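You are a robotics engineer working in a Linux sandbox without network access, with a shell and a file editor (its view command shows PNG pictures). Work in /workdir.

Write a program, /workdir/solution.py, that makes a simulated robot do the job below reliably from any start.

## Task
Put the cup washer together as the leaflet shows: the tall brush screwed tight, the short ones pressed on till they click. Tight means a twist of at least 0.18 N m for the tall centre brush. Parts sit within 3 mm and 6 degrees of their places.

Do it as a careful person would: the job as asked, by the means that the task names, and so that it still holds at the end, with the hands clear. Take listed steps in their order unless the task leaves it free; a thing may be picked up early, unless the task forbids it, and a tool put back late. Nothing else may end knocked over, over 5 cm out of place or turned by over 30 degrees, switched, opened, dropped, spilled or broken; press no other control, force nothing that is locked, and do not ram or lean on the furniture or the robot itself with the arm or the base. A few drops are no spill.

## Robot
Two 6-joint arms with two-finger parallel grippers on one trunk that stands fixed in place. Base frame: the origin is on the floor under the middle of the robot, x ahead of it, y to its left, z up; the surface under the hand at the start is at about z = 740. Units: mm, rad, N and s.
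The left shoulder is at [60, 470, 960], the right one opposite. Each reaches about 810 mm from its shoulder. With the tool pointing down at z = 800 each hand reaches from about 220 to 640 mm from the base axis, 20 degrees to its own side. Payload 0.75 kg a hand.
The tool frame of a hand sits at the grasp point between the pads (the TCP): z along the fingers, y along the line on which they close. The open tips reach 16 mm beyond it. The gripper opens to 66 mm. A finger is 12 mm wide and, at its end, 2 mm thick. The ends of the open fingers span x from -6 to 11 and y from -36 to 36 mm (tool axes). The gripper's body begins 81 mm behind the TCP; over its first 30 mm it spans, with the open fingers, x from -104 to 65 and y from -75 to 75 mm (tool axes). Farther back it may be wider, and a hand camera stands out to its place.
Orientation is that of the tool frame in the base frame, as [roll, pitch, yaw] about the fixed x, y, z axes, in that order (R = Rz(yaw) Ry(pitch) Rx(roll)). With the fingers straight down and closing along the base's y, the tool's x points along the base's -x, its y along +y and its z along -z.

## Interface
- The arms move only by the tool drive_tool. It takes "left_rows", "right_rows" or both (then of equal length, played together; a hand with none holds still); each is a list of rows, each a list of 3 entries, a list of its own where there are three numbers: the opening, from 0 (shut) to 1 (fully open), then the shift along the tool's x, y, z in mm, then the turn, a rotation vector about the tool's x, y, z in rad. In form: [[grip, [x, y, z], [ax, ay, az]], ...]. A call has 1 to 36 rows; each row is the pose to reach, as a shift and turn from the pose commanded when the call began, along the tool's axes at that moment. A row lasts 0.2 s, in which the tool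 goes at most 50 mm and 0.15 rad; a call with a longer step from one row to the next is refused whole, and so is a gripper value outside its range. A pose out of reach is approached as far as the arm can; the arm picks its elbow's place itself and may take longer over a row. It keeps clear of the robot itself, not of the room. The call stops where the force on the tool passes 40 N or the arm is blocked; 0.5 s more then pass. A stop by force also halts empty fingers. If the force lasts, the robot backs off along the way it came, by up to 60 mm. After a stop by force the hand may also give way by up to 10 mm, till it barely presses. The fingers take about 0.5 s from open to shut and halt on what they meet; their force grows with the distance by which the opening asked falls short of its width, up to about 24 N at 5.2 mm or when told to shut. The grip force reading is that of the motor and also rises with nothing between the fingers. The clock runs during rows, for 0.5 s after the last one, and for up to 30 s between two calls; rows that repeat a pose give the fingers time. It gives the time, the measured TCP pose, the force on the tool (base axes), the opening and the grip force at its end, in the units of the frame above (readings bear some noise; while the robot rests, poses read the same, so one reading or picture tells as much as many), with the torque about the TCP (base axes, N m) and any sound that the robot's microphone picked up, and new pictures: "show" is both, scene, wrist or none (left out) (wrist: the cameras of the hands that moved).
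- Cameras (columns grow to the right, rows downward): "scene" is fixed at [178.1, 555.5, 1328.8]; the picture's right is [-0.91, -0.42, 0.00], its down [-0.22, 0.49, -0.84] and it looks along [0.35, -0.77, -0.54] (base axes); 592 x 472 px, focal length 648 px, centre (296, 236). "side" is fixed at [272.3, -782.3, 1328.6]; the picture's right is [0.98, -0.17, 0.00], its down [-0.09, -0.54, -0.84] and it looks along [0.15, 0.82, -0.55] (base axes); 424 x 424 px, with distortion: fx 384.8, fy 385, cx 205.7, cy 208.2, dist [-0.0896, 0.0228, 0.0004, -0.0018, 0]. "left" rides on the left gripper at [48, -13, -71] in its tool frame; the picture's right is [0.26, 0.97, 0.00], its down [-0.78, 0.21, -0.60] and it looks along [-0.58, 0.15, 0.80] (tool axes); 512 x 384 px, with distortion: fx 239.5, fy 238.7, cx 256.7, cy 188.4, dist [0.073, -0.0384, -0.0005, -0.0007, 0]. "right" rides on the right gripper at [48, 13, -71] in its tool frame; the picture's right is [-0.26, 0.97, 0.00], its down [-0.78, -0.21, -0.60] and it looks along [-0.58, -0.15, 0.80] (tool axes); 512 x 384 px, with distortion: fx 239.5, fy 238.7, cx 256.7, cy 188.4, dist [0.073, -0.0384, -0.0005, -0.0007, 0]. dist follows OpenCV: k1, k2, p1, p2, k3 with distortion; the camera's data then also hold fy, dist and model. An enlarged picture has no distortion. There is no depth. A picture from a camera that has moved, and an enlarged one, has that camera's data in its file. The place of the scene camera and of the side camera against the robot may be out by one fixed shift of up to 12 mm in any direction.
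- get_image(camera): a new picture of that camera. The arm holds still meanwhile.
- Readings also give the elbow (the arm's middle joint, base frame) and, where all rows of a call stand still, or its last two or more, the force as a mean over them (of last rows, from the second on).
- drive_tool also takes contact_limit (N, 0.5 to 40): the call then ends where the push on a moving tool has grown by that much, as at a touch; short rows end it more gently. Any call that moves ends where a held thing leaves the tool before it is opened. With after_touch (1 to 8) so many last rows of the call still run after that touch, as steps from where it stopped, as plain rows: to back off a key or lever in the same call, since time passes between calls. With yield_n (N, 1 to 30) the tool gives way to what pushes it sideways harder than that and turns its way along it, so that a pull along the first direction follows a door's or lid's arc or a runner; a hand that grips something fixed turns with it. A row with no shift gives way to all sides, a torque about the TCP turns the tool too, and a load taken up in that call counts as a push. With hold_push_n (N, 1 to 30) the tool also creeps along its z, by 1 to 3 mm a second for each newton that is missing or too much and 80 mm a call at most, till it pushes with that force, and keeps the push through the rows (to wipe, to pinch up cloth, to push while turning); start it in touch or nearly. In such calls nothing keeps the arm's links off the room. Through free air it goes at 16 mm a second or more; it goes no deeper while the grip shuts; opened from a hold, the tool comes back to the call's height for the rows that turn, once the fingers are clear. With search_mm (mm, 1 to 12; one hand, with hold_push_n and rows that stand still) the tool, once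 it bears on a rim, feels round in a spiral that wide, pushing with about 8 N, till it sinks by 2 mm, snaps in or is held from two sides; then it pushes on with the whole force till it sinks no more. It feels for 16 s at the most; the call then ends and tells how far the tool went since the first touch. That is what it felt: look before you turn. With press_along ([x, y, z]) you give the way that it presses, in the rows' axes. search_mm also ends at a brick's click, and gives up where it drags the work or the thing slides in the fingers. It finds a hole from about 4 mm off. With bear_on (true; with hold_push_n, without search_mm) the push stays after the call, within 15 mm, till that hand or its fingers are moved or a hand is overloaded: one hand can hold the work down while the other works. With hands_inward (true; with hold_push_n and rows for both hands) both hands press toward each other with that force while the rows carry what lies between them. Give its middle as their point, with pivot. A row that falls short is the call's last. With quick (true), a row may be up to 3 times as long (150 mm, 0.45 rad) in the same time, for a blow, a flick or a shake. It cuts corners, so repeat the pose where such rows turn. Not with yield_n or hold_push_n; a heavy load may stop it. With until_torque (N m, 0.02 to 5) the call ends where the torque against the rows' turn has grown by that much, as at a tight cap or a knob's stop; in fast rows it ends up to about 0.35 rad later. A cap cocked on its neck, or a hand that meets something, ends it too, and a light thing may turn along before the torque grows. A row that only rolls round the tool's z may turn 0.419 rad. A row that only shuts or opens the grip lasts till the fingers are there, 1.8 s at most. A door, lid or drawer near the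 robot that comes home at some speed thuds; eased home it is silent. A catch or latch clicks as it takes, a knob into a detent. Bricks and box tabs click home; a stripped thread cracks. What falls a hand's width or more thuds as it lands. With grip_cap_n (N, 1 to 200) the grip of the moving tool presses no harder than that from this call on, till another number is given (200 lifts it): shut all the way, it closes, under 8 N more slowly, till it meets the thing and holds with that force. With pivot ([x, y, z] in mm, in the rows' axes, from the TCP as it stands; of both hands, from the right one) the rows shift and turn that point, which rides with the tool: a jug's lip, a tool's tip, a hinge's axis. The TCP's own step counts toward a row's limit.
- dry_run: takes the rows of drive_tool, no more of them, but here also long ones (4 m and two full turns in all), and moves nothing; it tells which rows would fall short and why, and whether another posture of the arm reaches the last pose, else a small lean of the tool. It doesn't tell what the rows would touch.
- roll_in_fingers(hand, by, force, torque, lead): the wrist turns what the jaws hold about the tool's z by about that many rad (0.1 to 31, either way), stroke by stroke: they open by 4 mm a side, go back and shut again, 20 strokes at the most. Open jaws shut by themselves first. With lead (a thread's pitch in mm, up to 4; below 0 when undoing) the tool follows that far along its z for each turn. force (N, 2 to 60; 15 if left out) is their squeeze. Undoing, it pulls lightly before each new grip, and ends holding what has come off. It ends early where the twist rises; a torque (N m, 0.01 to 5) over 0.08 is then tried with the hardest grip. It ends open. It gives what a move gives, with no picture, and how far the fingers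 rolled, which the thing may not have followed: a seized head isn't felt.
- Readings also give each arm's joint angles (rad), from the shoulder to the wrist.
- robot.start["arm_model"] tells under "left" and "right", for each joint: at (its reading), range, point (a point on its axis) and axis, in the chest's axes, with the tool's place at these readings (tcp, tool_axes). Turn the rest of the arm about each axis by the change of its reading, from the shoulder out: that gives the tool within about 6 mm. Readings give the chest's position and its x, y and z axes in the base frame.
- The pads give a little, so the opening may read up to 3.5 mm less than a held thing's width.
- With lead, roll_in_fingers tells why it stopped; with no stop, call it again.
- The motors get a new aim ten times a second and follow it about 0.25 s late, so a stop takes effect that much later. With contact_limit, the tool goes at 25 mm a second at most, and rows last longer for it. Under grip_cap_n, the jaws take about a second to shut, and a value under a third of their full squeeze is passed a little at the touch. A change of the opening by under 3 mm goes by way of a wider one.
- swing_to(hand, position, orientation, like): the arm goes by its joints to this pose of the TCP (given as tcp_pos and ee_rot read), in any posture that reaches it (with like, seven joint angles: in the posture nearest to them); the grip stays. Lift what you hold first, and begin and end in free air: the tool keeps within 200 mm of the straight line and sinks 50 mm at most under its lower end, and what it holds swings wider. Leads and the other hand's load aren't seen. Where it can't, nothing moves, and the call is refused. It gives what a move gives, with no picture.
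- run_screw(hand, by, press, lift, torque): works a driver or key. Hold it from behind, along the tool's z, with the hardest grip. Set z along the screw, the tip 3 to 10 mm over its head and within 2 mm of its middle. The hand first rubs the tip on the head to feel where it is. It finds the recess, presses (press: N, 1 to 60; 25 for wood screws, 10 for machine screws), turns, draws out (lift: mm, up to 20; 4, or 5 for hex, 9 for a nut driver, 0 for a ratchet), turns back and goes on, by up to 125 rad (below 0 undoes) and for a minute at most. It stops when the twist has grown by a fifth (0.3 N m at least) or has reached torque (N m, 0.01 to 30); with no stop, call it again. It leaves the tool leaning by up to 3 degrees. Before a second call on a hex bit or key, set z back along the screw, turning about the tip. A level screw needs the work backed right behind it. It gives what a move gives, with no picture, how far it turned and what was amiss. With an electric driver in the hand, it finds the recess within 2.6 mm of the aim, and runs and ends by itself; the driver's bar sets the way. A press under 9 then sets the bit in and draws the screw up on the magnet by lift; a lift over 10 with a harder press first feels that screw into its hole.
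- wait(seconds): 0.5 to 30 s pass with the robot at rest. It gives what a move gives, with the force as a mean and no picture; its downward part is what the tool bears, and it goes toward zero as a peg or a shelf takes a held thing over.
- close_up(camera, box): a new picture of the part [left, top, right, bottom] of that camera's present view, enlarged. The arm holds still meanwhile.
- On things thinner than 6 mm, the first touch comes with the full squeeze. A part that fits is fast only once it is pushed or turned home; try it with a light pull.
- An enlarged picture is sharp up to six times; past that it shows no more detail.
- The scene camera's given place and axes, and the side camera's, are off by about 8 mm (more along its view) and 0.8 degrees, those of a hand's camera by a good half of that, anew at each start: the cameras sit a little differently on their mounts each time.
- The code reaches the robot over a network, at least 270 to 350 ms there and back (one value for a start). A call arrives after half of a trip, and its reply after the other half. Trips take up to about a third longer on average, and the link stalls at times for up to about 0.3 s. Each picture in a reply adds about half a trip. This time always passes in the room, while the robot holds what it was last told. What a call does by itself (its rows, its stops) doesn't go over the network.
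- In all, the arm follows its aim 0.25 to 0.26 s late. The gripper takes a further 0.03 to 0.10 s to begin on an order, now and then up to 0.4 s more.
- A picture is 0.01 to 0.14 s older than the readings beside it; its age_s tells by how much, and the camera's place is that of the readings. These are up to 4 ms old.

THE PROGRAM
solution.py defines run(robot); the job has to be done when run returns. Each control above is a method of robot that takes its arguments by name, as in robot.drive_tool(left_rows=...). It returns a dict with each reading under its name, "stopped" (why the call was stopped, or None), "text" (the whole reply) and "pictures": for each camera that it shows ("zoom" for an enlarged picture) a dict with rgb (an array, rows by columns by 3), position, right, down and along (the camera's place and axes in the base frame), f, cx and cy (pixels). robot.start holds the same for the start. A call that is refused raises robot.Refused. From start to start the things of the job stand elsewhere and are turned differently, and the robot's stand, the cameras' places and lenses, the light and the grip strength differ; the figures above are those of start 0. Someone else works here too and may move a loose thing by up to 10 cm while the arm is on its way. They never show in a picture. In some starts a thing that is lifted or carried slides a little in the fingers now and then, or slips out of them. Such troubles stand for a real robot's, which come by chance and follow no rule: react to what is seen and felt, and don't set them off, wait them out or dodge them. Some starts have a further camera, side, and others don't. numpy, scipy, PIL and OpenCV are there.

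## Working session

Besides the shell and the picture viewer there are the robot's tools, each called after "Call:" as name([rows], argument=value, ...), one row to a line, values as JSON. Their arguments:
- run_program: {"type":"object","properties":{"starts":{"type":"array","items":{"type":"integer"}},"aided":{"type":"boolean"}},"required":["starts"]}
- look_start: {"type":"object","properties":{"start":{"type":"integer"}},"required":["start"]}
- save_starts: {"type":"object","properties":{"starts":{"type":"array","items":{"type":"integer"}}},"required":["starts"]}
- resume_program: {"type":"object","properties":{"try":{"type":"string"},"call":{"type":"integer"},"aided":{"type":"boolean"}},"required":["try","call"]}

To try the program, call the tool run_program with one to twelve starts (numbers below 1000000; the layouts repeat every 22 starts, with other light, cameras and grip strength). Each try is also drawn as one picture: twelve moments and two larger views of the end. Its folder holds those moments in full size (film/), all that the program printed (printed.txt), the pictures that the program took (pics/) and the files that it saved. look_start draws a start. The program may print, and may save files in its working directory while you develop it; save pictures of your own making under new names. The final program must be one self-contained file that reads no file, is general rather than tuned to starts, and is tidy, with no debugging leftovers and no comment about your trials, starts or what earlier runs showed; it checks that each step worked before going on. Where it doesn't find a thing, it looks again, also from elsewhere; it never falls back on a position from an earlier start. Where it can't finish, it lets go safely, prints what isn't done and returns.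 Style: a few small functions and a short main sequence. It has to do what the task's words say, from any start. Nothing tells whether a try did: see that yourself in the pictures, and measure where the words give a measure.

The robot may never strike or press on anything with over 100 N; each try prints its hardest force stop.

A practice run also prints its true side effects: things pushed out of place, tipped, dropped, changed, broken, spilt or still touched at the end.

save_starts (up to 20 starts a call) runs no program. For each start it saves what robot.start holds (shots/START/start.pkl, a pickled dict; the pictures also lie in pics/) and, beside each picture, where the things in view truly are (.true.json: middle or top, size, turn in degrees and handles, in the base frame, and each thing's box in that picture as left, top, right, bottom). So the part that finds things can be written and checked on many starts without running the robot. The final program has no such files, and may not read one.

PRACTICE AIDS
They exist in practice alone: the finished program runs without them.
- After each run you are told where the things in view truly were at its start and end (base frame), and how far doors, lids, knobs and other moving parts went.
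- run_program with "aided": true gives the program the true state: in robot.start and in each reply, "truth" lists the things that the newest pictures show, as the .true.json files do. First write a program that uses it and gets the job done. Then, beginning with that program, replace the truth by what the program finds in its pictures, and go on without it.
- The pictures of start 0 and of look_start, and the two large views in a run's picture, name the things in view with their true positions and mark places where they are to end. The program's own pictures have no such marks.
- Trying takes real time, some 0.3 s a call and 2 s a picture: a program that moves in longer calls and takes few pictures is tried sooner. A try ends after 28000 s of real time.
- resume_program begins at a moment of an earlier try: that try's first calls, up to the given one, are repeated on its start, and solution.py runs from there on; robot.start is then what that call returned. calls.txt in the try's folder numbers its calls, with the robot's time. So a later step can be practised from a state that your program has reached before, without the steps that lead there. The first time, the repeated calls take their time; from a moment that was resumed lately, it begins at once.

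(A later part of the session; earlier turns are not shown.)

Call:
run_program(starts=[20,21,331,334,336,337,342,343,344,345,347,349], aided=false)

```text
start 20: the program ran to its end; ended at 1326 s after 590 calls; force stops 0; side effects: none; picture: runs/023_start20/film.png
truly, at the start (base frame, mm): cup washer foot middle [535.0, -115.0, 759.0], turned -90.0 degrees; splash pan middle [377.0, -258.0, 749.0], turned -77.0 degrees; tie ring middle [358.0, -65.0, 746.0], turned -45.0 degrees; tall centre brush middle [460.0, 60.0, 821.0], turned 90.0 degrees; short side brush middle [276.0, 70.0, 798.0], turned -41.0 degrees; short side brush middle [386.0, 60.0, 806.0], turned 90.0 degrees; short side brush middle [534.0, 60.0, 806.0], turned 90.0 degrees; short side brush middle [602.0, 60.0, 806.0], turned 90.0 degrees; brush rack middle [460.0, 60.0, 750.0], turned -90.0 degrees; noodle box middle [385.0, -400.0, 757.0], turned -2.0 degrees; mustard tub middle [535.0, -400.0, 760.0], turned -90.0 degrees; broth pack middle [365.0, -495.0, 772.0], turned -84.0 degrees; cup washer leaflet middle [745.0, -135.0, 873.0], turned -90.0 degrees; kimchi jar middle [500.0, -490.0, 770.0], turned -90.0 degrees
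truly, at the end (base frame, mm): cup washer foot middle [346.0, -64.0, 759.0], turned -90.0 degrees; splash pan middle [346.0, -64.0, 765.0], turned -179.0 degrees; tie ring middle [345.0, -63.0, 862.0], turned 0.0 degrees; tall centre brush middle [346.0, -64.0, 833.0], turned 50.0 degrees; short side brush middle [400.0, -64.0, 818.0], turned 140.0 degrees; short side brush middle [346.0, -118.0, 818.0], turned 90.0 degrees; short side brush middle [292.0, -64.0, 818.0], turned 89.0 degrees; short side brush middle [346.0, -10.0, 818.0], turned 46.0 degrees; broth pack middle [365.0, -495.0, 772.0], turned -84.0 degrees; noodle box middle [385.0, -400.0, 757.0], turned -2.0 degrees; kimchi jar middle [500.0, -490.0, 770.0], turned -90.0 degrees; brown carton left bottom flap middle [360.0, -640.0, 748.0], turned to 0.0 degrees (shut 90.0, open 0.0); brown carton left wall middle [450.0, -640.0, 748.0], turned to 2.0 degrees (shut 90.0, open 0.0); mustard tub middle [535.0, -400.0, 760.0], turned -90.0 degrees; brown carton front bottom flap middle [356.0, -675.0, 742.0], turned to 0.0 degrees (shut 90.0, open 0.0); brown carton middle [450.0, -675.0, 742.0], turned -90.0 degrees
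truly, parts that move: brown carton left bottom flap turns from 90 (shut) to 0 (open) degrees: 0 at the start, 0 to 0 on the way, 0 at the end; brown carton left wall turns from 90 (shut) to 0 (open) degrees: 2 at the start, 2 to 2 on the way, 2 at the end; brown carton front bottom flap turns from 90 (shut) to 0 (open) degrees: 0 at the start, 0 to 0 on the way, 0 at the end; brown carton left top flap turns from 90 (shut) to 0 (open) degrees: 0 at the start, 0 to 0 on the way, 0 at the end; brown carton front top flap turns from 90 (shut) to 0 (open) degrees: 0 at the start, 0 to 0 on the way, 0 at the end
The cup washer is put together.

start 21: the program ran to its end; ended at 1329 s after 591 calls; force stops 0; side effects: none; picture: runs/023_start21/film.png
truly, at the start (base frame, mm): cup washer foot middle [535.0, -15.0, 759.0], turned -90.0 degrees; splash pan middle [384.0, -152.0, 749.0], turned -90.0 degrees; tie ring middle [358.0, 35.0, 746.0], turned -45.0 degrees; tall centre brush middle [415.0, 170.0, 821.0], turned -84.0 degrees; short side brush middle [321.0, 206.0, 798.0], turned 67.0 degrees; short side brush middle [548.0, -186.0, 798.0], turned -137.0 degrees; short side brush middle [568.0, 205.0, 798.0], turned -11.0 degrees; short side brush middle [605.0, 115.0, 798.0], turned 45.0 degrees; brush rack middle [460.0, 160.0, 750.0], turned -90.0 degrees; noodle box middle [385.0, -300.0, 757.0], turned -2.0 degrees; mustard tub middle [535.0, -300.0, 760.0], turned -90.0 degrees; broth pack middle [365.0, -395.0, 772.0], turned -84.0 degrees; cup washer leaflet middle [745.0, -35.0, 873.0], turned -90.0 degrees; kimchi jar middle [500.0, -390.0, 770.0], turned -90.0 degrees
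truly, at the end (base frame, mm): cup washer foot middle [349.0, 35.0, 759.0], turned -90.0 degrees; splash pan middle [349.0, 35.0, 765.0], turned -180.0 degrees; tie ring middle [349.0, 34.0, 862.0], turned -90.0 degrees; tall centre brush middle [349.0, 35.0, 833.0], turned -120.0 degrees; short side brush middle [349.0, -19.0, 818.0], turned 0.0 degrees; short side brush middle [349.0, 89.0, 818.0], turned -92.0 degrees; short side brush middle [403.0, 35.0, 818.0], turned 12.0 degrees; short side brush middle [295.0, 35.0, 818.0], turned 0.0 degrees; broth pack middle [365.0, -395.0, 772.0], turned -84.0 degrees; brown carton left bottom flap middle [360.0, -540.0, 748.0], turned to 0.0 degrees (shut 90.0, open 0.0); brown carton front bottom flap middle [356.0, -575.0, 742.0], turned to 0.0 degrees (shut 90.0, open 0.0); brown carton left wall middle [450.0, -540.0, 748.0], turned to 2.0 degrees (shut 90.0, open 0.0); kimchi jar middle [500.0, -390.0, 770.0], turned -90.0 degrees; brown carton middle [450.0, -575.0, 742.0], turned -90.0 degrees; noodle box middle [385.0, -300.0, 757.0], turned -2.0 degrees; brown carton left top flap middle [540.0, -540.0, 748.0], turned to 0.0 degrees (shut 90.0, open 0.0)
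truly, parts that move: brown carton left bottom flap turns from 90 (shut) to 0 (open) degrees: 0 at the start, 0 to 0 on the way, 0 at the end; brown carton left wall turns from 90 (shut) to 0 (open) degrees: 2 at the start, 2 to 2 on the way, 2 at the end; brown carton left top flap turns from 90 (shut) to 0 (open) degrees: 0 at the start, 0 to 0 on the way, 0 at the end; brown carton front top flap turns from 90 (shut) to 0 (open) degrees: 0 at the start, 0 to 0 on the way, 0 at the end; brown carton front bottom flap turns from 90 (shut) to 0 (open) degrees: 0 at the start, 0 to 0 on the way, 0 at the end
The cup washer is put together.

start 331: the program ran to its end; ended at 1316 s after 581 calls; force stops 0; side effects: none; picture: runs/023_start331/film.png
truly, at the start (base frame, mm): cup washer foot middle [535.0, 35.0, 759.0], turned -90.0 degrees; splash pan middle [380.0, -84.0, 749.0], turned -85.0 degrees; tie ring middle [358.0, 85.0, 746.0], turned -45.0 degrees; tall centre brush middle [449.0, 235.0, 821.0], turned 91.0 degrees; short side brush middle [307.0, 233.0, 806.0], turned 91.0 degrees; short side brush middle [375.0, 234.0, 806.0], turned 91.0 degrees; short side brush middle [523.0, 236.0, 806.0], turned 91.0 degrees; short side brush middle [591.0, 237.0, 806.0], turned 91.0 degrees; noodle box middle [385.0, -250.0, 757.0], turned -2.0 degrees; brush rack middle [449.0, 235.0, 750.0], turned -89.0 degrees; mustard tub middle [535.0, -250.0, 760.0], turned -90.0 degrees; broth pack middle [365.0, -345.0, 772.0], turned -84.0 degrees; kimchi jar middle [500.0, -340.0, 770.0], turned -90.0 degrees; cup washer leaflet middle [740.0, -14.0, 873.0], turned -92.0 degrees
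truly, at the end (base frame, mm): cup washer foot middle [355.0, 98.0, 759.0], turned -92.0 degrees; splash pan middle [354.0, 98.0, 765.0], turned 88.0 degrees; tie ring middle [355.0, 98.0, 862.0], turned -2.0 degrees; tall centre brush middle [355.0, 98.0, 833.0], turned 45.0 degrees; short side brush middle [408.0, 95.0, 818.0], turned 134.0 degrees; short side brush middle [352.0, 44.0, 818.0], turned 20.0 degrees; short side brush middle [301.0, 100.0, 818.0], turned 110.0 degrees; short side brush middle [357.0, 152.0, 818.0], turned 44.0 degrees; brown carton left bottom flap middle [360.0, -490.0, 748.0], turned to 0.0 degrees (shut 90.0, open 0.0); brown carton front bottom flap middle [356.0, -525.0, 742.0], turned to 0.0 degrees (shut 90.0, open 0.0); broth pack middle [365.0, -345.0, 772.0], turned -84.0 degrees; brown carton left wall middle [450.0, -490.0, 748.0], turned to 2.0 degrees (shut 90.0, open 0.0); kimchi jar middle [500.0, -340.0, 770.0], turned -90.0 degrees; brown carton left top flap middle [540.0, -490.0, 748.0], turned to 0.0 degrees (shut 90.0, open 0.0); brown carton back bottom flap middle [356.0, -675.0, 751.0], turned to 0.0 degrees (shut 90.0, open 0.0); brown carton front top flap middle [544.0, -525.0, 742.0], turned to 0.0 degrees (shut 90.0, open 0.0)
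truly, parts that move: brown carton left bottom flap turns from 90 (shut) to 0 (open) degrees: 0 at the start, 0 to 0 on the way, 0 at the end; brown carton front bottom flap turns from 90 (shut) to 0 (open) degrees: 0 at the start, 0 to 0 on the way, 0 at the end; brown carton left wall turns from 90 (shut) to 0 (open) degrees: 2 at the start, 2 to 2 on the way, 2 at the end; brown carton left top flap turns from 90 (shut) to 0 (open) degrees: 0 at the start, 0 to 0 on the way, 0 at the end; brown carton back bottom flap turns from 90 (shut) to 0 (open) degrees: 0 at the start, 0 to 0 on the way, 0 at the end; brown carton front top flap turns from 90 (shut) to 0 (open) degrees: 0 at the start, 0 to 0 on the way, 0 at the end; brown carton back top flap turns from 90 (shut) to 0 (open) degrees: 0 at the start, 0 to 0 on the way, 0 at the end
The cup washer is put together.

start 334: the program ran to its end; ended at 1661 s after 689 calls; force stops 0; side effects: none; picture: runs/023_start334/film.png
truly, at the start (base frame, mm): cup washer foot middle [535.0, -15.0, 759.0], turned -90.0 degrees; splash pan middle [402.0, -168.0, 749.0], turned -83.0 degrees; tie ring middle [358.0, 35.0, 746.0], turned -45.0 degrees; tall centre brush middle [460.0, 160.0, 821.0], turned 90.0 degrees; short side brush middle [318.0, 160.0, 806.0], turned 90.0 degrees; short side brush middle [381.0, 201.0, 798.0], turned -119.0 degrees; short side brush middle [520.0, 210.0, 798.0], turned 176.0 degrees; short side brush middle [543.0, 136.0, 806.0], turned 85.0 degrees; brush rack middle [460.0, 160.0, 750.0], turned -90.0 degrees; noodle box middle [385.0, -300.0, 757.0], turned -2.0 degrees; broth pack middle [365.0, -395.0, 772.0], turned -84.0 degrees
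truly, at the end (base frame, mm): cup washer foot middle [362.0, 35.0, 759.0], turned -91.0 degrees; splash pan middle [361.0, 35.0, 765.0], turned -91.0 degrees; tie ring middle [363.0, 36.0, 862.0], turned -91.0 degrees; tall centre brush middle [362.0, 35.0, 833.0], turned 55.0 degrees; short side brush middle [360.0, -19.0, 818.0], turned 44.0 degrees; short side brush middle [416.0, 34.0, 818.0], turned -79.0 degrees; short side brush middle [308.0, 37.0, 818.0], turned -144.0 degrees; short side brush middle [363.0, 89.0, 818.0], turned 60.0 degrees; broth pack middle [365.0, -395.0, 772.0], turned -84.0 degrees; brown carton left bottom flap middle [360.0, -540.0, 748.0], turned to 0.0 degrees (shut 90.0, open 0.0); brown carton front bottom flap middle [356.0, -575.0, 742.0], turned to 0.0 degrees (shut 90.0, open 0.0); brown carton left wall middle [450.0, -540.0, 748.0], turned to 2.0 degrees (shut 90.0, open 0.0); kimchi jar middle [500.0, -390.0, 770.0], turned -90.0 degrees; brown carton middle [450.0, -575.0, 742.0], turned -90.0 degrees; noodle box middle [385.0, -300.0, 757.0], turned -2.0 degrees; brown carton left top flap middle [540.0, -540.0, 748.0], turned to 0.0 degrees (shut 90.0, open 0.0)
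truly, parts that move: brown carton left bottom flap turns from 90 (shut) to 0 (open) degrees: 0 at the start, 0 to 0 on the way, 0 at the end; brown carton left wall turns from 90 (shut) to 0 (open) degrees: 2 at the start, 2 to 2 on the way, 2 at the end; brown carton front bottom flap turns from 90 (shut) to 0 (open) degrees: 0 at the start, 0 to 0 on the way, 0 at the end; brown carton left top flap turns from 90 (shut) to 0 (open) degrees: 0 at the start, 0 to 0 on the way, 0 at the end; brown carton front top flap turns from 90 (shut) to 0 (open) degrees: 0 at the start, 0 to 0 on the way, 0 at the end
Mishap: stopped in row 12 (left hand): the held thing left the tool; the commanded pose is now the measured one
Mishap: stopped in row 1 (left hand): the held thing left the tool; the commanded pose is now the measured one
The cup washer is put together.

start 336: the program ran to its end; ended at 1617 s after 684 calls; force stops 0; side effects: none; picture: runs/023_start336/film.png
truly, at the start (base frame, mm): cup washer foot middle [540.0, -74.0, 759.0], turned -93.0 degrees; splash pan middle [401.0, -213.0, 749.0], turned -80.0 degrees; tie ring middle [358.0, -15.0, 746.0], turned -45.0 degrees; tall centre brush middle [460.0, 110.0, 821.0], turned 90.0 degrees; short side brush middle [318.0, 110.0, 806.0], turned 90.0 degrees; short side brush middle [383.0, 153.0, 798.0], turned 172.0 degrees; short side brush middle [534.0, 110.0, 806.0], turned 90.0 degrees; short side brush middle [602.0, 110.0, 806.0], turned 90.0 degrees; noodle box middle [385.0, -350.0, 757.0], turned -2.0 degrees; brush rack middle [460.0, 110.0, 750.0], turned -90.0 degrees
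truly, at the end (base frame, mm): cup washer foot middle [348.0, -13.0, 759.0], turned -95.0 degrees; splash pan middle [347.0, -14.0, 765.0], turned -95.0 degrees; tie ring middle [348.0, -13.0, 862.0], turned -4.0 degrees; tall centre brush middle [348.0, -13.0, 833.0], turned -1.0 degrees; short side brush middle [343.0, -67.0, 818.0], turned 40.0 degrees; short side brush middle [402.0, -18.0, 818.0], turned -148.0 degrees; short side brush middle [294.0, -8.0, 818.0], turned 113.0 degrees; short side brush middle [353.0, 41.0, 818.0], turned 85.0 degrees; broth pack middle [365.0, -445.0, 772.0], turned -84.0 degrees; kimchi jar middle [500.0, -440.0, 770.0], turned -90.0 degrees; brown carton left bottom flap middle [360.0, -590.0, 748.0], turned to 0.0 degrees (shut 90.0, open 0.0); noodle box middle [385.0, -350.0, 757.0], turned -2.0 degrees; brown carton left wall middle [450.0, -590.0, 748.0], turned to 2.0 degrees (shut 90.0, open 0.0); brown carton front bottom flap middle [356.0, -625.0, 742.0], turned to 0.0 degrees (shut 90.0, open 0.0); brown carton middle [450.0, -625.0, 742.0], turned -90.0 degrees; brown carton left top flap middle [540.0, -590.0, 748.0], turned to 0.0 degrees (shut 90.0, open 0.0)
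truly, parts that move: brown carton left bottom flap turns from 90 (shut) to 0 (open) degrees: 0 at the start, 0 to 0 on the way, 0 at the end; brown carton left wall turns from 90 (shut) to 0 (open) degrees: 2 at the start, 2 to 2 on the way, 2 at the end; brown carton front bottom flap turns from 90 (shut) to 0 (open) degrees: 0 at the start, 0 to 0 on the way, 0 at the end; brown carton left top flap turns from 90 (shut) to 0 (open) degrees: 0 at the start, 0 to 0 on the way, 0 at the end; brown carton front top flap turns from 90 (shut) to 0 (open) degrees: 0 at the start, 0 to 0 on the way, 0 at the end
Mishap: the foot is not where it should be
The cup washer is put together.

start 337: the program ran to its end; ended at 1886 s after 802 calls; force stops 0; side effects: none; picture: runs/023_start337/film.png
truly, at the start (base frame, mm): cup washer foot middle [485.0, -65.0, 759.0], turned -90.0 degrees; splash pan middle [326.0, -200.0, 749.0], turned -70.0 degrees; tie ring middle [308.0, -15.0, 746.0], turned -45.0 degrees; tall centre brush middle [410.0, 110.0, 821.0], turned 90.0 degrees; short side brush middle [276.0, 136.0, 806.0], turned 27.0 degrees; short side brush middle [336.0, 110.0, 806.0], turned 90.0 degrees; short side brush middle [484.0, 127.0, 806.0], turned -21.0 degrees; short side brush middle [573.0, 26.0, 760.0], turned -165.0 degrees; noodle box middle [335.0, -350.0, 757.0], turned -2.0 degrees; mustard tub middle [485.0, -350.0, 760.0], turned -90.0 degrees; cup washer leaflet middle [698.0, -91.0, 873.0], turned -89.0 degrees; brush rack middle [410.0, 110.0, 750.0], turned -90.0 degrees; kimchi jar middle [450.0, -440.0, 770.0], turned -90.0 degrees; broth pack middle [315.0, -445.0, 772.0], turned -84.0 degrees
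truly, at the end (base frame, mm): cup washer foot middle [294.0, -12.0, 759.0], turned -92.0 degrees; splash pan middle [294.0, -12.0, 765.0], turned -92.0 degrees; tie ring middle [294.0, -12.0, 862.0], turned -1.0 degrees; tall centre brush middle [294.0, -12.0, 833.0], turned 25.0 degrees; short side brush middle [348.0, -13.0, 818.0], turned 77.0 degrees; short side brush middle [240.0, -10.0, 818.0], turned 134.0 degrees; short side brush middle [293.0, -66.0, 818.0], turned -66.0 degrees; short side brush middle [296.0, 42.0, 818.0], turned -152.0 degrees; broth pack middle [315.0, -445.0, 772.0], turned -84.0 degrees; kimchi jar middle [450.0, -440.0, 770.0], turned -90.0 degrees; brown carton left bottom flap middle [310.0, -590.0, 748.0], turned to 0.0 degrees (shut 90.0, open 0.0); brown carton left wall middle [400.0, -590.0, 748.0], turned to 2.0 degrees (shut 90.0, open 0.0); noodle box middle [335.0, -350.0, 757.0], turned -2.0 degrees; brown carton middle [400.0, -625.0, 742.0], turned -90.0 degrees; brown carton front bottom flap middle [306.0, -625.0, 742.0], turned to 0.0 degrees (shut 90.0, open 0.0); brown carton left top flap middle [490.0, -590.0, 748.0], turned to 0.0 degrees (shut 90.0, open 0.0)
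truly, parts that move: brown carton left wall turns from 90 (shut) to 0 (open) degrees: 2 at the start, 2 to 2 on the way, 2 at the end; brown carton left bottom flap turns from 90 (shut) to 0 (open) degrees: 0 at the start, 0 to 0 on the way, 0 at the end; brown carton left top flap turns from 90 (shut) to 0 (open) degrees: 0 at the start, 0 to 0 on the way, 0 at the end; brown carton front bottom flap turns from 90 (shut) to 0 (open) degrees: 0 at the start, 0 to 0 on the way, 0 at the end; brown carton front top flap turns from 90 (shut) to 0 (open) degrees: 0 at the start, 0 to 0 on the way, 0 at the end
Mishap: stopped in row 12 (left hand): the held thing left the tool; the commanded pose is now the measured one
The cup washer is put together.

start 342: the program ran to its end; ended at 1554 s after 684 calls; force stops 0; side effects: none; picture: runs/023_start342/film.png
truly, at the start (base frame, mm): cup washer foot middle [535.0, -15.0, 759.0], turned -90.0 degrees; splash pan middle [368.0, -139.0, 749.0], turned -81.0 degrees; tie ring middle [358.0, 35.0, 746.0], turned -45.0 degrees; tall centre brush middle [460.0, 160.0, 821.0], turned 90.0 degrees; short side brush middle [318.0, 160.0, 806.0], turned 90.0 degrees; short side brush middle [386.0, 160.0, 806.0], turned 90.0 degrees; short side brush middle [534.0, 160.0, 806.0], turned 90.0 degrees; short side brush middle [602.0, 160.0, 806.0], turned 90.0 degrees; brush rack middle [460.0, 160.0, 750.0], turned -90.0 degrees; noodle box middle [385.0, -300.0, 757.0], turned -2.0 degrees; broth pack middle [365.0, -395.0, 772.0], turned -84.0 degrees; cup washer leaflet middle [741.0, -25.0, 873.0], turned -91.0 degrees
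truly, at the end (base frame, mm): cup washer foot middle [357.0, 33.0, 759.0], turned -90.0 degrees; splash pan middle [357.0, 33.0, 765.0], turned -91.0 degrees; tie ring middle [357.0, 34.0, 862.0], turned -1.0 degrees; tall centre brush middle [357.0, 33.0, 833.0], turned 48.0 degrees; short side brush middle [356.0, -21.0, 818.0], turned 45.0 degrees; short side brush middle [411.0, 32.0, 818.0], turned 135.0 degrees; short side brush middle [303.0, 33.0, 818.0], turned 112.0 degrees; short side brush middle [357.0, 87.0, 818.0], turned 51.0 degrees; broth pack middle [365.0, -395.0, 772.0], turned -84.0 degrees; brown carton left bottom flap middle [360.0, -540.0, 748.0], turned to 0.0 degrees (shut 90.0, open 0.0); brown carton left wall middle [450.0, -540.0, 748.0], turned to 2.0 degrees (shut 90.0, open 0.0); brown carton front bottom flap middle [356.0, -575.0, 742.0], turned to 0.0 degrees (shut 90.0, open 0.0); kimchi jar middle [500.0, -390.0, 770.0], turned -90.0 degrees; brown carton middle [450.0, -575.0, 742.0], turned -90.0 degrees; noodle box middle [385.0, -300.0, 757.0], turned -2.0 degrees; brown carton left top flap middle [540.0, -540.0, 748.0], turned to 0.0 degrees (shut 90.0, open 0.0)
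truly, parts that move: brown carton left bottom flap turns from 90 (shut) to 0 (open) degrees: 0 at the start, 0 to 0 on the way, 0 at the end; brown carton left wall turns from 90 (shut) to 0 (open) degrees: 2 at the start, 2 to 2 on the way, 2 at the end; brown carton front bottom flap turns from 90 (shut) to 0 (open) degrees: 0 at the start, 0 to 0 on the way, 0 at the end; brown carton left top flap turns from 90 (shut) to 0 (open) degrees: 0 at the start, 0 to 0 on the way, 0 at the end; brown carton front top flap turns from 90 (shut) to 0 (open) degrees: 0 at the start, 0 to 0 on the way, 0 at the end
Mishap: the tie ring is not in the fingers
Mishap: stopped in row 1 (right hand): the held thing left the tool; the commanded pose is now the measured one
The cup washer is put together.

start 343: the program ran to its end; ended at 1584 s after 687 calls; force stops 0; side effects: none; picture: runs/023_start343/film.png
truly, at the start (base frame, mm): cup washer foot middle [472.0, -93.0, 759.0], turned -80.0 degrees; splash pan middle [325.0, -190.0, 749.0], turned -78.0 degrees; tie ring middle [273.0, 14.0, 746.0], turned -91.0 degrees; tall centre brush middle [398.0, 127.0, 821.0], turned 89.0 degrees; short side brush middle [275.0, 152.0, 806.0], turned -57.0 degrees; short side brush middle [324.0, 128.0, 806.0], turned 89.0 degrees; short side brush middle [542.0, 60.0, 798.0], turned 130.0 degrees; short side brush middle [540.0, 125.0, 806.0], turned 89.0 degrees; noodle box middle [335.0, -350.0, 757.0], turned -2.0 degrees; brush rack middle [398.0, 127.0, 750.0], turned -91.0 degrees; mustard tub middle [485.0, -350.0, 760.0], turned -90.0 degrees; cup washer leaflet middle [690.0, -113.0, 873.0], turned -90.0 degrees; broth pack middle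 [315.0, -445.0, 772.0], turned -84.0 degrees; kimchi jar middle [450.0, -440.0, 770.0], turned -90.0 degrees
truly, at the end (base frame, mm): cup washer foot middle [322.0, 5.0, 759.0], turned -76.0 degrees; splash pan middle [322.0, 4.0, 765.0], turned -166.0 degrees; tie ring middle [323.0, 5.0, 862.0], turned 104.0 degrees; tall centre brush middle [322.0, 5.0, 833.0], turned 43.0 degrees; short side brush middle [375.0, 18.0, 818.0], turned 25.0 degrees; short side brush middle [335.0, -48.0, 818.0], turned 58.0 degrees; short side brush middle [309.0, 57.0, 818.0], turned 117.0 degrees; short side brush middle [270.0, -8.0, 818.0], turned 138.0 degrees; broth pack middle [315.0, -445.0, 772.0], turned -84.0 degrees; kimchi jar middle [450.0, -440.0, 770.0], turned -90.0 degrees; brown carton left wall middle [400.0, -590.0, 748.0], turned to 2.0 degrees (shut 90.0, open 0.0); brown carton left bottom flap middle [310.0, -590.0, 748.0], turned to 0.0 degrees (shut 90.0, open 0.0); noodle box middle [335.0, -350.0, 757.0], turned -2.0 degrees; brown carton middle [400.0, -625.0, 742.0], turned -90.0 degrees; brown carton front bottom flap middle [306.0, -625.0, 742.0], turned to 0.0 degrees (shut 90.0, open 0.0); brown carton left top flap middle [490.0, -590.0, 748.0], turned to 0.0 degrees (shut 90.0, open 0.0)
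truly, parts that move: brown carton left wall turns from 90 (shut) to 0 (open) degrees: 2 at the start, 2 to 2 on the way, 2 at the end; brown carton left bottom flap turns from 90 (shut) to 0 (open) degrees: 0 at the start, 0 to 0 on the way, 0 at the end; brown carton front bottom flap turns from 90 (shut) to 0 (open) degrees: 0 at the start, 0 to 0 on the way, 0 at the end; brown carton left top flap turns from 90 (shut) to 0 (open) degrees: 0 at the start, 0 to 0 on the way, 0 at the end; brown carton front top flap turns from 90 (shut) to 0 (open) degrees: 0 at the start, 0 to 0 on the way, 0 at the end
Mishap: the tie ring is not where it should be
The cup washer is put together.

start 344: the program ran to its end; ended at 1374 s after 594 calls; force stops 0; side effects: none; picture: runs/023_start344/film.png
truly, at the start (base frame, mm): cup washer foot middle [540.0, 49.0, 759.0], turned -87.0 degrees; splash pan middle [381.0, -98.0, 749.0], turned -80.0 degrees; tie ring middle [358.0, 85.0, 746.0], turned -45.0 degrees; tall centre brush middle [460.0, 210.0, 821.0], turned 90.0 degrees; short side brush middle [318.0, 210.0, 806.0], turned 90.0 degrees; short side brush middle [387.0, 257.0, 798.0], turned -88.0 degrees; short side brush middle [535.0, 233.0, 806.0], turned 117.0 degrees; short side brush middle [602.0, 210.0, 806.0], turned 90.0 degrees; brush rack middle [460.0, 210.0, 750.0], turned -90.0 degrees; noodle box middle [385.0, -250.0, 757.0], turned -2.0 degrees; broth pack middle [365.0, -345.0, 772.0], turned -84.0 degrees; mustard tub middle [535.0, -250.0, 760.0], turned -90.0 degrees
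truly, at the end (base frame, mm): cup washer foot middle [393.0, 61.0, 759.0], turned -95.0 degrees; splash pan middle [392.0, 61.0, 765.0], turned 175.0 degrees; tie ring middle [393.0, 61.0, 862.0], turned -5.0 degrees; tall centre brush middle [393.0, 61.0, 833.0], turned 29.0 degrees; short side brush middle [388.0, 7.0, 818.0], turned 42.0 degrees; short side brush middle [447.0, 57.0, 818.0], turned -24.0 degrees; short side brush middle [339.0, 66.0, 818.0], turned 138.0 degrees; short side brush middle [397.0, 115.0, 818.0], turned 39.0 degrees; brown carton left bottom flap middle [360.0, -490.0, 748.0], turned to 0.0 degrees (shut 90.0, open 0.0); brown carton front bottom flap middle [356.0, -525.0, 742.0], turned to 0.0 degrees (shut 90.0, open 0.0); brown carton left wall middle [450.0, -490.0, 748.0], turned to 2.0 degrees (shut 90.0, open 0.0); broth pack middle [365.0, -345.0, 772.0], turned -84.0 degrees; brown carton middle [450.0, -525.0, 742.0], turned -90.0 degrees; kimchi jar middle [500.0, -340.0, 770.0], turned -90.0 degrees; brown carton left top flap middle [540.0, -490.0, 748.0], turned to 0.0 degrees (shut 90.0, open 0.0); brown carton back bottom flap middle [356.0, -675.0, 751.0], turned to 0.0 degrees (shut 90.0, open 0.0)
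truly, parts that move: brown carton left bottom flap turns from 90 (shut) to 0 (open) degrees: 0 at the start, 0 to 0 on the way, 0 at the end; brown carton front bottom flap turns from 90 (shut) to 0 (open) degrees: 0 at the start, 0 to 0 on the way, 0 at the end; brown carton left wall turns from 90 (shut) to 0 (open) degrees: 2 at the start, 2 to 2 on the way, 2 at the end; brown carton left top flap turns from 90 (shut) to 0 (open) degrees: 0 at the start, 0 to 0 on the way, 0 at the end; brown carton back bottom flap turns from 90 (shut) to 0 (open) degrees: 0 at the start, 0 to 0 on the way, 0 at the end; brown carton front top flap turns from 90 (shut) to 0 (open) degrees: 0 at the start, 0 to 0 on the way, 0 at the end; brown carton back top flap turns from 90 (shut) to 0 (open) degrees: 0 at the start, 0 to 0 on the way, 0 at the end
The cup washer is put together.

start 345: the program ran to its end; ended at 1341 s after 584 calls; force stops 0; side effects: none; picture: runs/023_start345/film.png
truly, at the start (base frame, mm): cup washer foot middle [545.0, -80.0, 759.0], turned -89.0 degrees; splash pan middle [374.0, -201.0, 749.0], turned -84.0 degrees; tie ring middle [358.0, -15.0, 746.0], turned -45.0 degrees; tall centre brush middle [460.0, 110.0, 821.0], turned 90.0 degrees; short side brush middle [275.0, 142.0, 798.0], turned -21.0 degrees; short side brush middle [386.0, 110.0, 806.0], turned 90.0 degrees; short side brush middle [534.0, 110.0, 806.0], turned 90.0 degrees; short side brush middle [602.0, 110.0, 806.0], turned 90.0 degrees; brush rack middle [460.0, 110.0, 750.0], turned -90.0 degrees; noodle box middle [385.0, -350.0, 757.0], turned -2.0 degrees; mustard tub middle [535.0, -350.0, 760.0], turned -90.0 degrees; broth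 pack middle [365.0, -445.0, 772.0], turned -84.0 degrees; cup washer leaflet middle [745.0, -85.0, 873.0], turned -90.0 degrees; kimchi jar middle [500.0, -440.0, 770.0], turned -90.0 degrees
truly, at the end (base frame, mm): cup washer foot middle [348.0, -15.0, 759.0], turned -89.0 degrees; splash pan middle [347.0, -15.0, 765.0], turned -89.0 degrees; tie ring middle [348.0, -15.0, 862.0], turned 2.0 degrees; tall centre brush middle [348.0, -15.0, 833.0], turned 33.0 degrees; short side brush middle [294.0, -15.0, 818.0], turned -20.0 degrees; short side brush middle [348.0, -69.0, 818.0], turned 47.0 degrees; short side brush middle [402.0, -14.0, 818.0], turned 114.0 degrees; short side brush middle [347.0, 39.0, 818.0], turned 46.0 degrees; broth pack middle [365.0, -445.0, 772.0], turned -84.0 degrees; brown carton left bottom flap middle [360.0, -590.0, 748.0], turned to 0.0 degrees (shut 90.0, open 0.0); kimchi jar middle [500.0, -440.0, 770.0], turned -90.0 degrees; noodle box middle [385.0, -350.0, 757.0], turned -2.0 degrees; brown carton left wall middle [450.0, -590.0, 748.0], turned to 2.0 degrees (shut 90.0, open 0.0); brown carton front bottom flap middle [356.0, -625.0, 742.0], turned to 0.0 degrees (shut 90.0, open 0.0); brown carton middle [450.0, -625.0, 742.0], turned -90.0 degrees; brown carton left top flap middle [540.0, -590.0, 748.0], turned to 0.0 degrees (shut 90.0, open 0.0)
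truly, parts that move: brown carton left wall turns from 90 (shut) to 0 (open) degrees: 2 at the start, 2 to 2 on the way, 2 at the end; brown carton left top flap turns from 90 (shut) to 0 (open) degrees: 0 at the start, 0 to 0 on the way, 0 at the end; brown carton left bottom flap turns from 90 (shut) to 0 (open) degrees: 0 at the start, 0 to 0 on the way, 0 at the end; brown carton front bottom flap turns from 90 (shut) to 0 (open) degrees: 0 at the start, 0 to 0 on the way, 0 at the end; brown carton back top flap turns from 90 (shut) to 0 (open) degrees: 0 at the start, 0 to 0 on the way, 0 at the end; brown carton front top flap turns from 90 (shut) to 0 (open) degrees: 0 at the start, 0 to 0 on the way, 0 at the end
The cup washer is put together.

start 347: the program ran to its end; ended at 1845 s after 813 calls; force stops 0; side effects: none; picture: runs/023_start347/film.png
truly, at the start (base frame, mm): cup washer foot middle [535.0, 35.0, 759.0], turned -90.0 degrees; splash pan middle [384.0, -89.0, 749.0], turned -85.0 degrees; tie ring middle [358.0, 85.0, 746.0], turned -45.0 degrees; tall centre brush middle [460.0, 210.0, 821.0], turned 90.0 degrees; short side brush middle [318.0, 210.0, 806.0], turned 90.0 degrees; short side brush middle [386.0, 210.0, 806.0], turned 90.0 degrees; short side brush middle [538.0, 167.0, 798.0], turned 0.0 degrees; short side brush middle [598.0, 189.0, 806.0], turned -95.0 degrees; brush rack middle [460.0, 210.0, 750.0], turned -90.0 degrees; noodle box middle [385.0, -250.0, 757.0], turned -2.0 degrees; broth pack middle [365.0, -345.0, 772.0], turned -84.0 degrees; mustard tub middle [535.0, -250.0, 760.0], turned -90.0 degrees; cup washer leaflet middle [745.0, 15.0, 873.0], turned -90.0 degrees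; kimchi jar middle [500.0, -340.0, 770.0], turned -90.0 degrees
truly, at the end (base frame, mm): cup washer foot middle [372.0, 85.0, 759.0], turned -93.0 degrees; splash pan middle [371.0, 84.0, 765.0], turned -93.0 degrees; tie ring middle [372.0, 84.0, 862.0], turned -3.0 degrees; tall centre brush middle [372.0, 85.0, 833.0], turned 166.0 degrees; short side brush middle [426.0, 82.0, 818.0], turned 133.0 degrees; short side brush middle [369.0, 31.0, 818.0], turned 43.0 degrees; short side brush middle [318.0, 87.0, 818.0], turned 21.0 degrees; short side brush middle [374.0, 139.0, 818.0], turned -145.0 degrees; brown carton left bottom flap middle [360.0, -490.0, 748.0], turned to 0.0 degrees (shut 90.0, open 0.0); brown carton front bottom flap middle [356.0, -525.0, 742.0], turned to 0.0 degrees (shut 90.0, open 0.0); broth pack middle [365.0, -345.0, 772.0], turned -84.0 degrees; brown carton left wall middle [450.0, -490.0, 748.0], turned to 2.0 degrees (shut 90.0, open 0.0); brown carton middle [450.0, -525.0, 742.0], turned -90.0 degrees; kimchi jar middle [500.0, -340.0, 770.0], turned -90.0 degrees; brown carton back bottom flap middle [356.0, -675.0, 751.0], turned to 0.0 degrees (shut 90.0, open 0.0); brown carton left top flap middle [540.0, -490.0, 748.0], turned to 0.0 degrees (shut 90.0, open 0.0)
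truly, parts that move: brown carton left bottom flap turns from 90 (shut) to 0 (open) degrees: 0 at the start, 0 to 0 on the way, 0 at the end; brown carton front bottom flap turns from 90 (shut) to 0 (open) degrees: 0 at the start, 0 to 0 on the way, 0 at the end; brown carton left wall turns from 90 (shut) to 0 (open) degrees: 2 at the start, 2 to 2 on the way, 2 at the end; brown carton back bottom flap turns from 90 (shut) to 0 (open) degrees: 0 at the start, 0 to 0 on the way, 0 at the end; brown carton left top flap turns from 90 (shut) to 0 (open) degrees: 0 at the start, 0 to 0 on the way, 0 at the end; brown carton front top flap turns from 90 (shut) to 0 (open) degrees: 0 at the start, 0 to 0 on the way, 0 at the end; brown carton back top flap turns from 90 (shut) to 0 (open) degrees: 0 at the start, 0 to 0 on the way, 0 at the end
Mishap: the tall brush is not where it should be
The cup washer is put together.

start 349: the program ran to its end; ended at 1941 s after 804 calls; force stops 0; side effects: none; picture: runs/023_start349/film.png
truly, at the start (base frame, mm): cup washer foot middle [535.0, -15.0, 759.0], turned -90.0 degrees; splash pan middle [383.0, -149.0, 749.0], turned -74.0 degrees; tie ring middle [358.0, 35.0, 746.0], turned -45.0 degrees; tall centre brush middle [460.0, 160.0, 821.0], turned 90.0 degrees; short side brush middle [302.0, 168.0, 806.0], turned -36.0 degrees; short side brush middle [386.0, 160.0, 806.0], turned 90.0 degrees; short side brush middle [534.0, 160.0, 806.0], turned 90.0 degrees; short side brush middle [595.0, 185.0, 806.0], turned 53.0 degrees; brush rack middle [460.0, 160.0, 750.0], turned -90.0 degrees; noodle box middle [385.0, -300.0, 757.0], turned -2.0 degrees; mustard tub middle [535.0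, -300.0, 760.0], turned -90.0 degrees; broth pack middle [365.0, -395.0, 772.0], turned -84.0 degrees; kimchi jar middle [500.0, -390.0, 770.0], turned -90.0 degrees; cup washer leaflet middle [745.0, -43.0, 873.0], turned -90.0 degrees
truly, at the end (base frame, mm): cup washer foot middle [348.0, 36.0, 759.0], turned -91.0 degrees; splash pan middle [347.0, 36.0, 765.0], turned 178.0 degrees; tie ring middle [347.0, 36.0, 862.0], turned 0.0 degrees; tall centre brush middle [348.0, 36.0, 833.0], turned 45.0 degrees; short side brush middle [402.0, 35.0, 818.0], turned 7.0 degrees; short side brush middle [346.0, -18.0, 818.0], turned 43.0 degrees; short side brush middle [294.0, 38.0, 818.0], turned 110.0 degrees; short side brush middle [349.0, 90.0, 818.0], turned 6.0 degrees; broth pack middle [365.0, -395.0, 772.0], turned -84.0 degrees; brown carton left bottom flap middle [360.0, -540.0, 748.0], turned to 0.0 degrees (shut 90.0, open 0.0); brown carton left wall middle [450.0, -540.0, 748.0], turned to 2.0 degrees (shut 90.0, open 0.0); brown carton front bottom flap middle [356.0, -575.0, 742.0], turned to 0.0 degrees (shut 90.0, open 0.0); kimchi jar middle [500.0, -390.0, 770.0], turned -90.0 degrees; brown carton middle [450.0, -575.0, 742.0], turned -90.0 degrees; brown carton left top flap middle [540.0, -540.0, 748.0], turned to 0.0 degrees (shut 90.0, open 0.0); noodle box middle [385.0, -300.0, 757.0], turned -2.0 degrees
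truly, parts that move: brown carton left bottom flap turns from 90 (shut) to 0 (open) degrees: 0 at the start, 0 to 0 on the way, 0 at the end; brown carton left wall turns from 90 (shut) to 0 (open) degrees: 2 at the start, 2 to 2 on the way, 2 at the end; brown carton front bottom flap turns from 90 (shut) to 0 (open) degrees: 0 at the start, 0 to 0 on the way, 0 at the end; brown carton left top flap turns from 90 (shut) to 0 (open) degrees: 0 at the start, 0 to 0 on the way, 0 at the end; brown carton front top flap turns from 90 (shut) to 0 (open) degrees: 0 at the start, 0 to 0 on the way, 0 at the end
Mishap: the foot is not where it should be
Mishap: the tie ring is not where it should be
The cup washer is put together.
```

```bash
cd /workdir; ls runs/023_start20 runs/023_start20/film; head -c 1500 runs/023_start20/calls.txt; echo; sed -n '330,334p' runs/023_start20/calls.txt | cut -c1-700; grep -c "thud" runs/023_start*/calls.txt
```

```text
runs/023_start20:
calls.txt
film
film.png
pics
printed.txt
solution.py

runs/023_start20/film:
00_0s.png
01_42s.png
02_83s.png
03_128s.png
04_189s.png
05_304s.png
06_475s.png
07_658s.png
08_854s.png
09_999s.png
10_1169s.png
11_1326s.png
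1 2.0 s swing_to
2 3.9 s swing_to
3 5.5 s drive_tool
4 6.5 s swing_to
5 7.7 s drive_tool
6 11.2 s drive_tool
7 14.4 s drive_tool
8 14.6 s close_up
9 18.4 s drive_tool
10 22.0 s drive_tool
11 22.4 s close_up
12 25.6 s drive_tool
13 28.4 s drive_tool
14 28.6 s close_up
15 32.8 s drive_tool
16 33.2 s close_up
17 37.2 s drive_tool
18 37.5 s close_up
19 42.1 s drive_tool
20 42.4 s close_up
21 46.0 s drive_tool
22 49.4 s drive_tool
23 49.7 s close_up
24 54.6 s drive_tool
25 59.4 s drive_tool
26 59.8 s close_up
27 64.7 s drive_tool
28 65.0 s close_up
29 69.0 s drive_tool
30 69.3 s close_up
31 74.1 s drive_tool
32 78.7 s drive_tool
33 79.0 s close_up
34 82.8 s drive_tool
35 83.1 s close_up
36 86.5 s drive_tool
37 89.5 s drive_tool
38 89.8 s close_up
39 94.9 s drive_tool
40 99.5 s drive_tool
41 99.8 s close_up
42 103.8 s drive_tool
43 104.1 s close_up
44 108.3 s drive_tool
45 108.6 s close_up
46 113.6 s drive_tool
47 118.0 s drive_tool
48 119.6 s drive_tool
49 120.7 s swing_to
50 121.9 s drive_tool
51 125.3 s drive_tool
52 128.5 s drive_tool
53 128.8 s close_up
54 132.6 s drive_tool
55 136.0 s drive_tool
56 136.3 s close_up
57 139.5 s drive_tool
58 142.3 s drive_tool
59 142.6 s close_up
60 147.2 s drive_tool
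61 147.5 s close_up
62 151.7 s drive_tool
63 152.0 s close_up
64 156.0 s drive_tool
65 156.3 s close_up
66 159.9 s drive_tool
67 163.1 s drive_tool
68 163.4 s close_up
69 167.2 s drive_tool
70 170.8 s drive_tool
71 174.2 s drive_tool
72 174.5 s close_up
73 178.9 s drive_tool
74 17
330 753.6 s drive_tool
331 755.3 s drive_tool
332 756.9 s drive_tool
333 758.5 s drive_tool
334 760.2 s drive_tool
runs/023_start20/calls.txt:0
runs/023_start21/calls.txt:0
runs/023_start331/calls.txt:0
runs/023_start334/calls.txt:0
runs/023_start336/calls.txt:0
runs/023_start337/calls.txt:0
runs/023_start342/calls.txt:0
runs/023_start343/calls.txt:0
runs/023_start344/calls.txt:0
runs/023_start345/calls.txt:0
runs/023_start347/calls.txt:0
runs/023_start349/calls.txt:0
```

View /workdir/runs/023_start21/film.png

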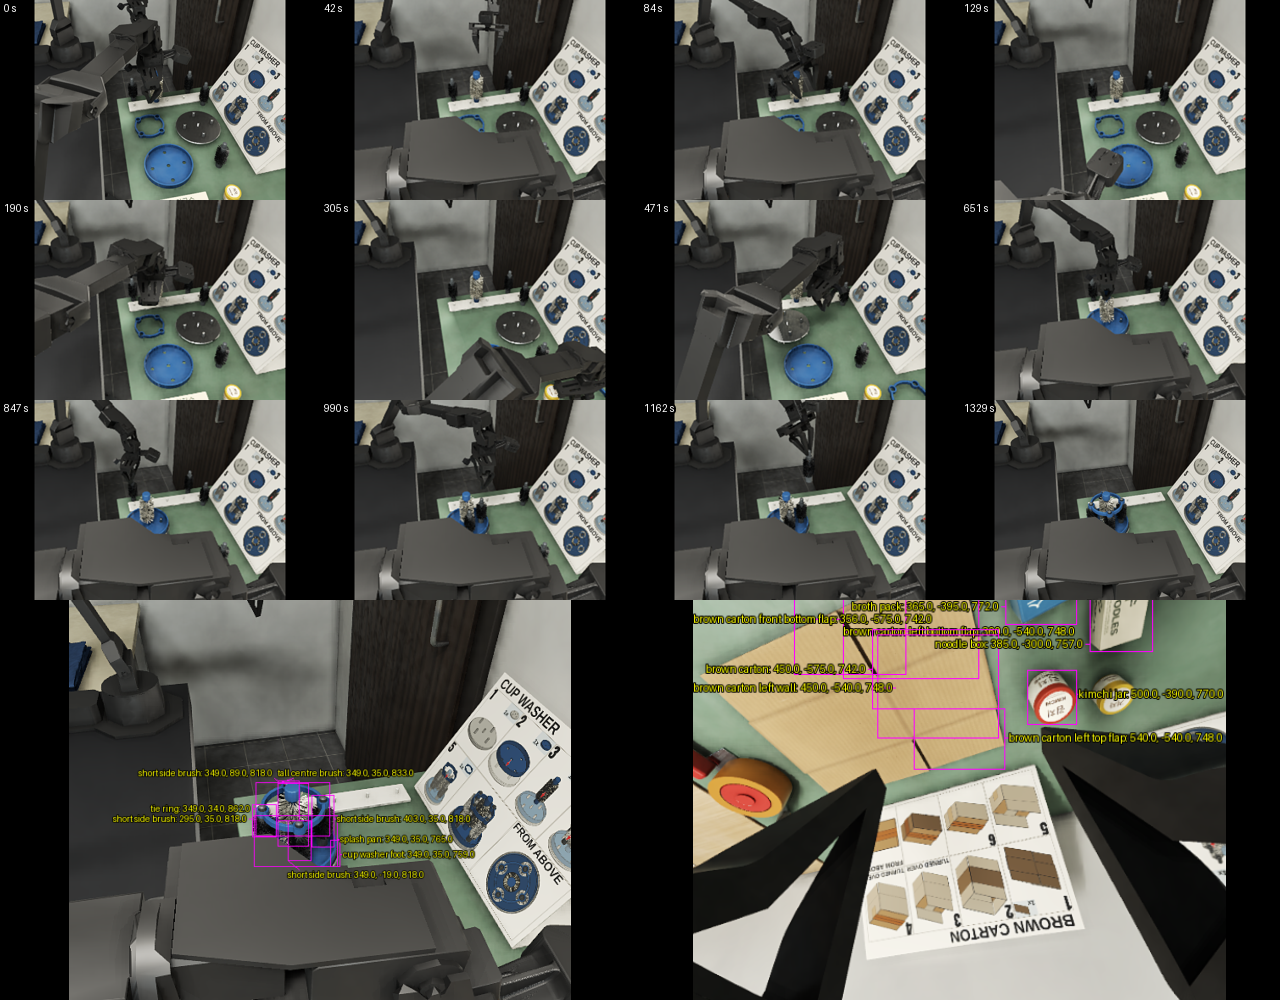

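View /workdir/runs/023_start334/film.png

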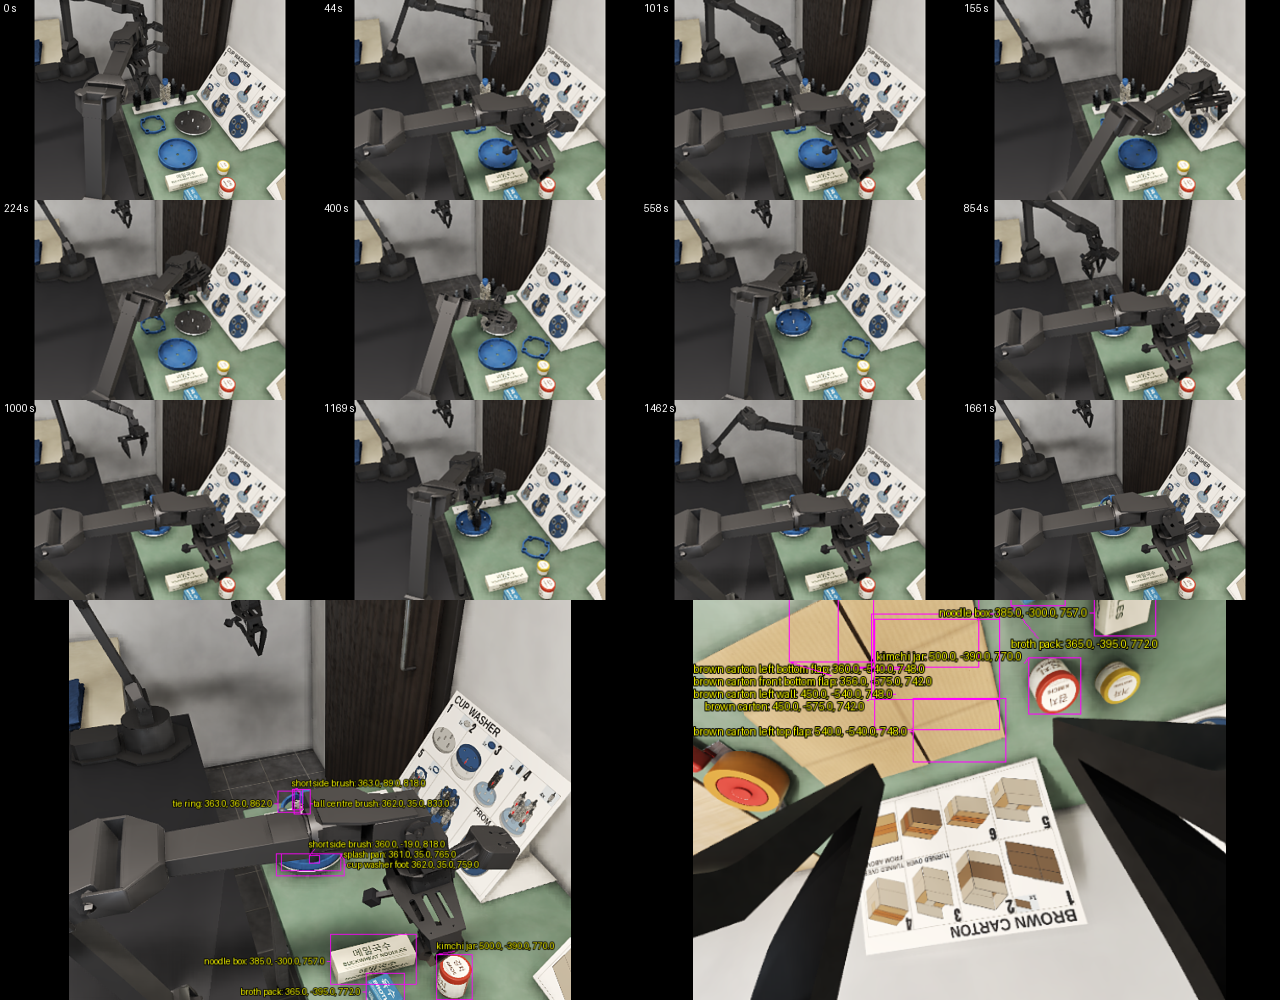

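```bash
cd /workdir && python - <<'E'
import glob,cv2,numpy as np,re
ims=[]
for d in sorted(glob.glob('runs/023_start*'),key=lambda s:int(s.split('start')[1])):
    f=sorted(glob.glob(d+'/pics/*.png'),key=lambda s:int(re.findall(r'(\d+)_',s.split('/')[-1])[0]))
    print(d,len(f),f[-1])
    im=cv2.resize(cv2.imread(f[-2]),(400,300));cv2.putText(im,d.split('start')[1],(8,26),0,.9,(0,255,255),2);ims.append(im)
cv2.imwrite('end023.png',np.vstack([np.hstack(ims[i:i+4]) for i in (0,4,8)]))
E
for d in runs/022_start*; do echo -n "$d: "; grep "stroke" $d/out.txt | tail -1 | cut -c1-200; done
```

```text
runs/023_start20 97 runs/023_start20/pics/645_zoom.png
runs/023_start21 97 runs/023_start21/pics/645_zoom.png
runs/023_start331 97 runs/023_start331/pics/635_zoom.png
runs/023_start334 131 runs/023_start334/pics/746_zoom.png
runs/023_start336 130 runs/023_start336/pics/742_zoom.png
runs/023_start337 147 runs/023_start337/pics/862_zoom.png
runs/023_start342 131 runs/023_start342/pics/741_zoom.png
runs/023_start343 131 runs/023_start343/pics/744_zoom.png
runs/023_start344 97 runs/023_start344/pics/648_zoom.png
runs/023_start345 97 runs/023_start345/pics/639_zoom.png
runs/023_start347 148 runs/023_start347/pics/873_zoom.png
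runs/023_start349 165 runs/023_start349/pics/866_zoom.png
runs/022_start111: #350 t=796   stroke [0.11, 0.08, 0.09, 0.1, 0.05, 0.07, 0.08, 0.08, 0.27, 0.44, 0.43] [339.5 106.2 903.5] 26.5
runs/022_start223: #355 t=810   stroke [0.05, 0.01, 0.04, 0.08, 0.04, 0.04, 0.09, 0.08, 0.05, 0.44, 0.37] [348.  -68.5 903.8] 26.7
runs/022_start224: #358 t=800   stroke [0.05, 0.07, 0.07, 0.03, 0.08, 0.05, 0.05, 0.07, 0.37, 0.35, 0.25] [361.3  36.1 904.2] 26.6
runs/022_start226: #458 t=1133   stroke [0.04, 0.09, 0.07, 0.03, 0.05, 0.07, 0.05, 0.06, 0.32, 0.27, 0.28] [371.  -17.9 902.2] 26.6
runs/022_start227: #453 t=1100   stroke [0.04, 0.11, 0.09, 0.04, 0.08, 0.04, 0.08, 0.05, 0.36, 0.36, 0.29] [302.4 -14.4 903.3] 26.5
runs/022_start229: #398 t=922   stroke [0.07, 0.05, 0.02, 0.06, 0.05, 0.05, 0.05, 0.07, 0.26, 0.22, 0.32] [381.   39.5 903.1] 26.6
runs/022_start231: #494 t=1176   stroke [0.04, 0.09, 0.02, 0.0, 0.07, 0.08, 0.05, 0.09, 0.35, 0.3, 0.49] [390.8 -67.6 904.2] 26.3
runs/022_start233: #479 t=1156   stroke [0.07, 0.04, 0.03, 0.04, 0.12, 0.09, 0.06, 0.03, 0.27, 0.43, 0.34] [304.8   3.3 905. ] 26.2
runs/022_start234: #349 t=807   stroke [0.05, 0.05, 0.04, 0.07, 0.05, 0.05, 0.04, 0.16, 0.25, 0.29, 0.31] [397.3  62.7 899.4] 26.8
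runs/022_start235: #357 t=812   stroke [0.05, 0.04, 0.08, 0.04, 0.05, 0.02, 0.11, 0.08, 0.06, 0.4, 0.42] [349.5 -11.  903.1] 26.6
runs/022_start237: #348 t=785   stroke [0.04, 0.1, 0.03, 0.05, 0.04, 0.08, 0.09, 0.17, 0.26, 0.33, 0.28] [376.1  85.9 902.4] 26.1
runs/022_start239: #623 t=1542   stroke [0.07, 0.1, 0.07, 0.07, 0.09, 0.08, 0.03, 0.05, 0.24, 0.3, 0.44] [347.6  30.7 903.7] 26.4
```

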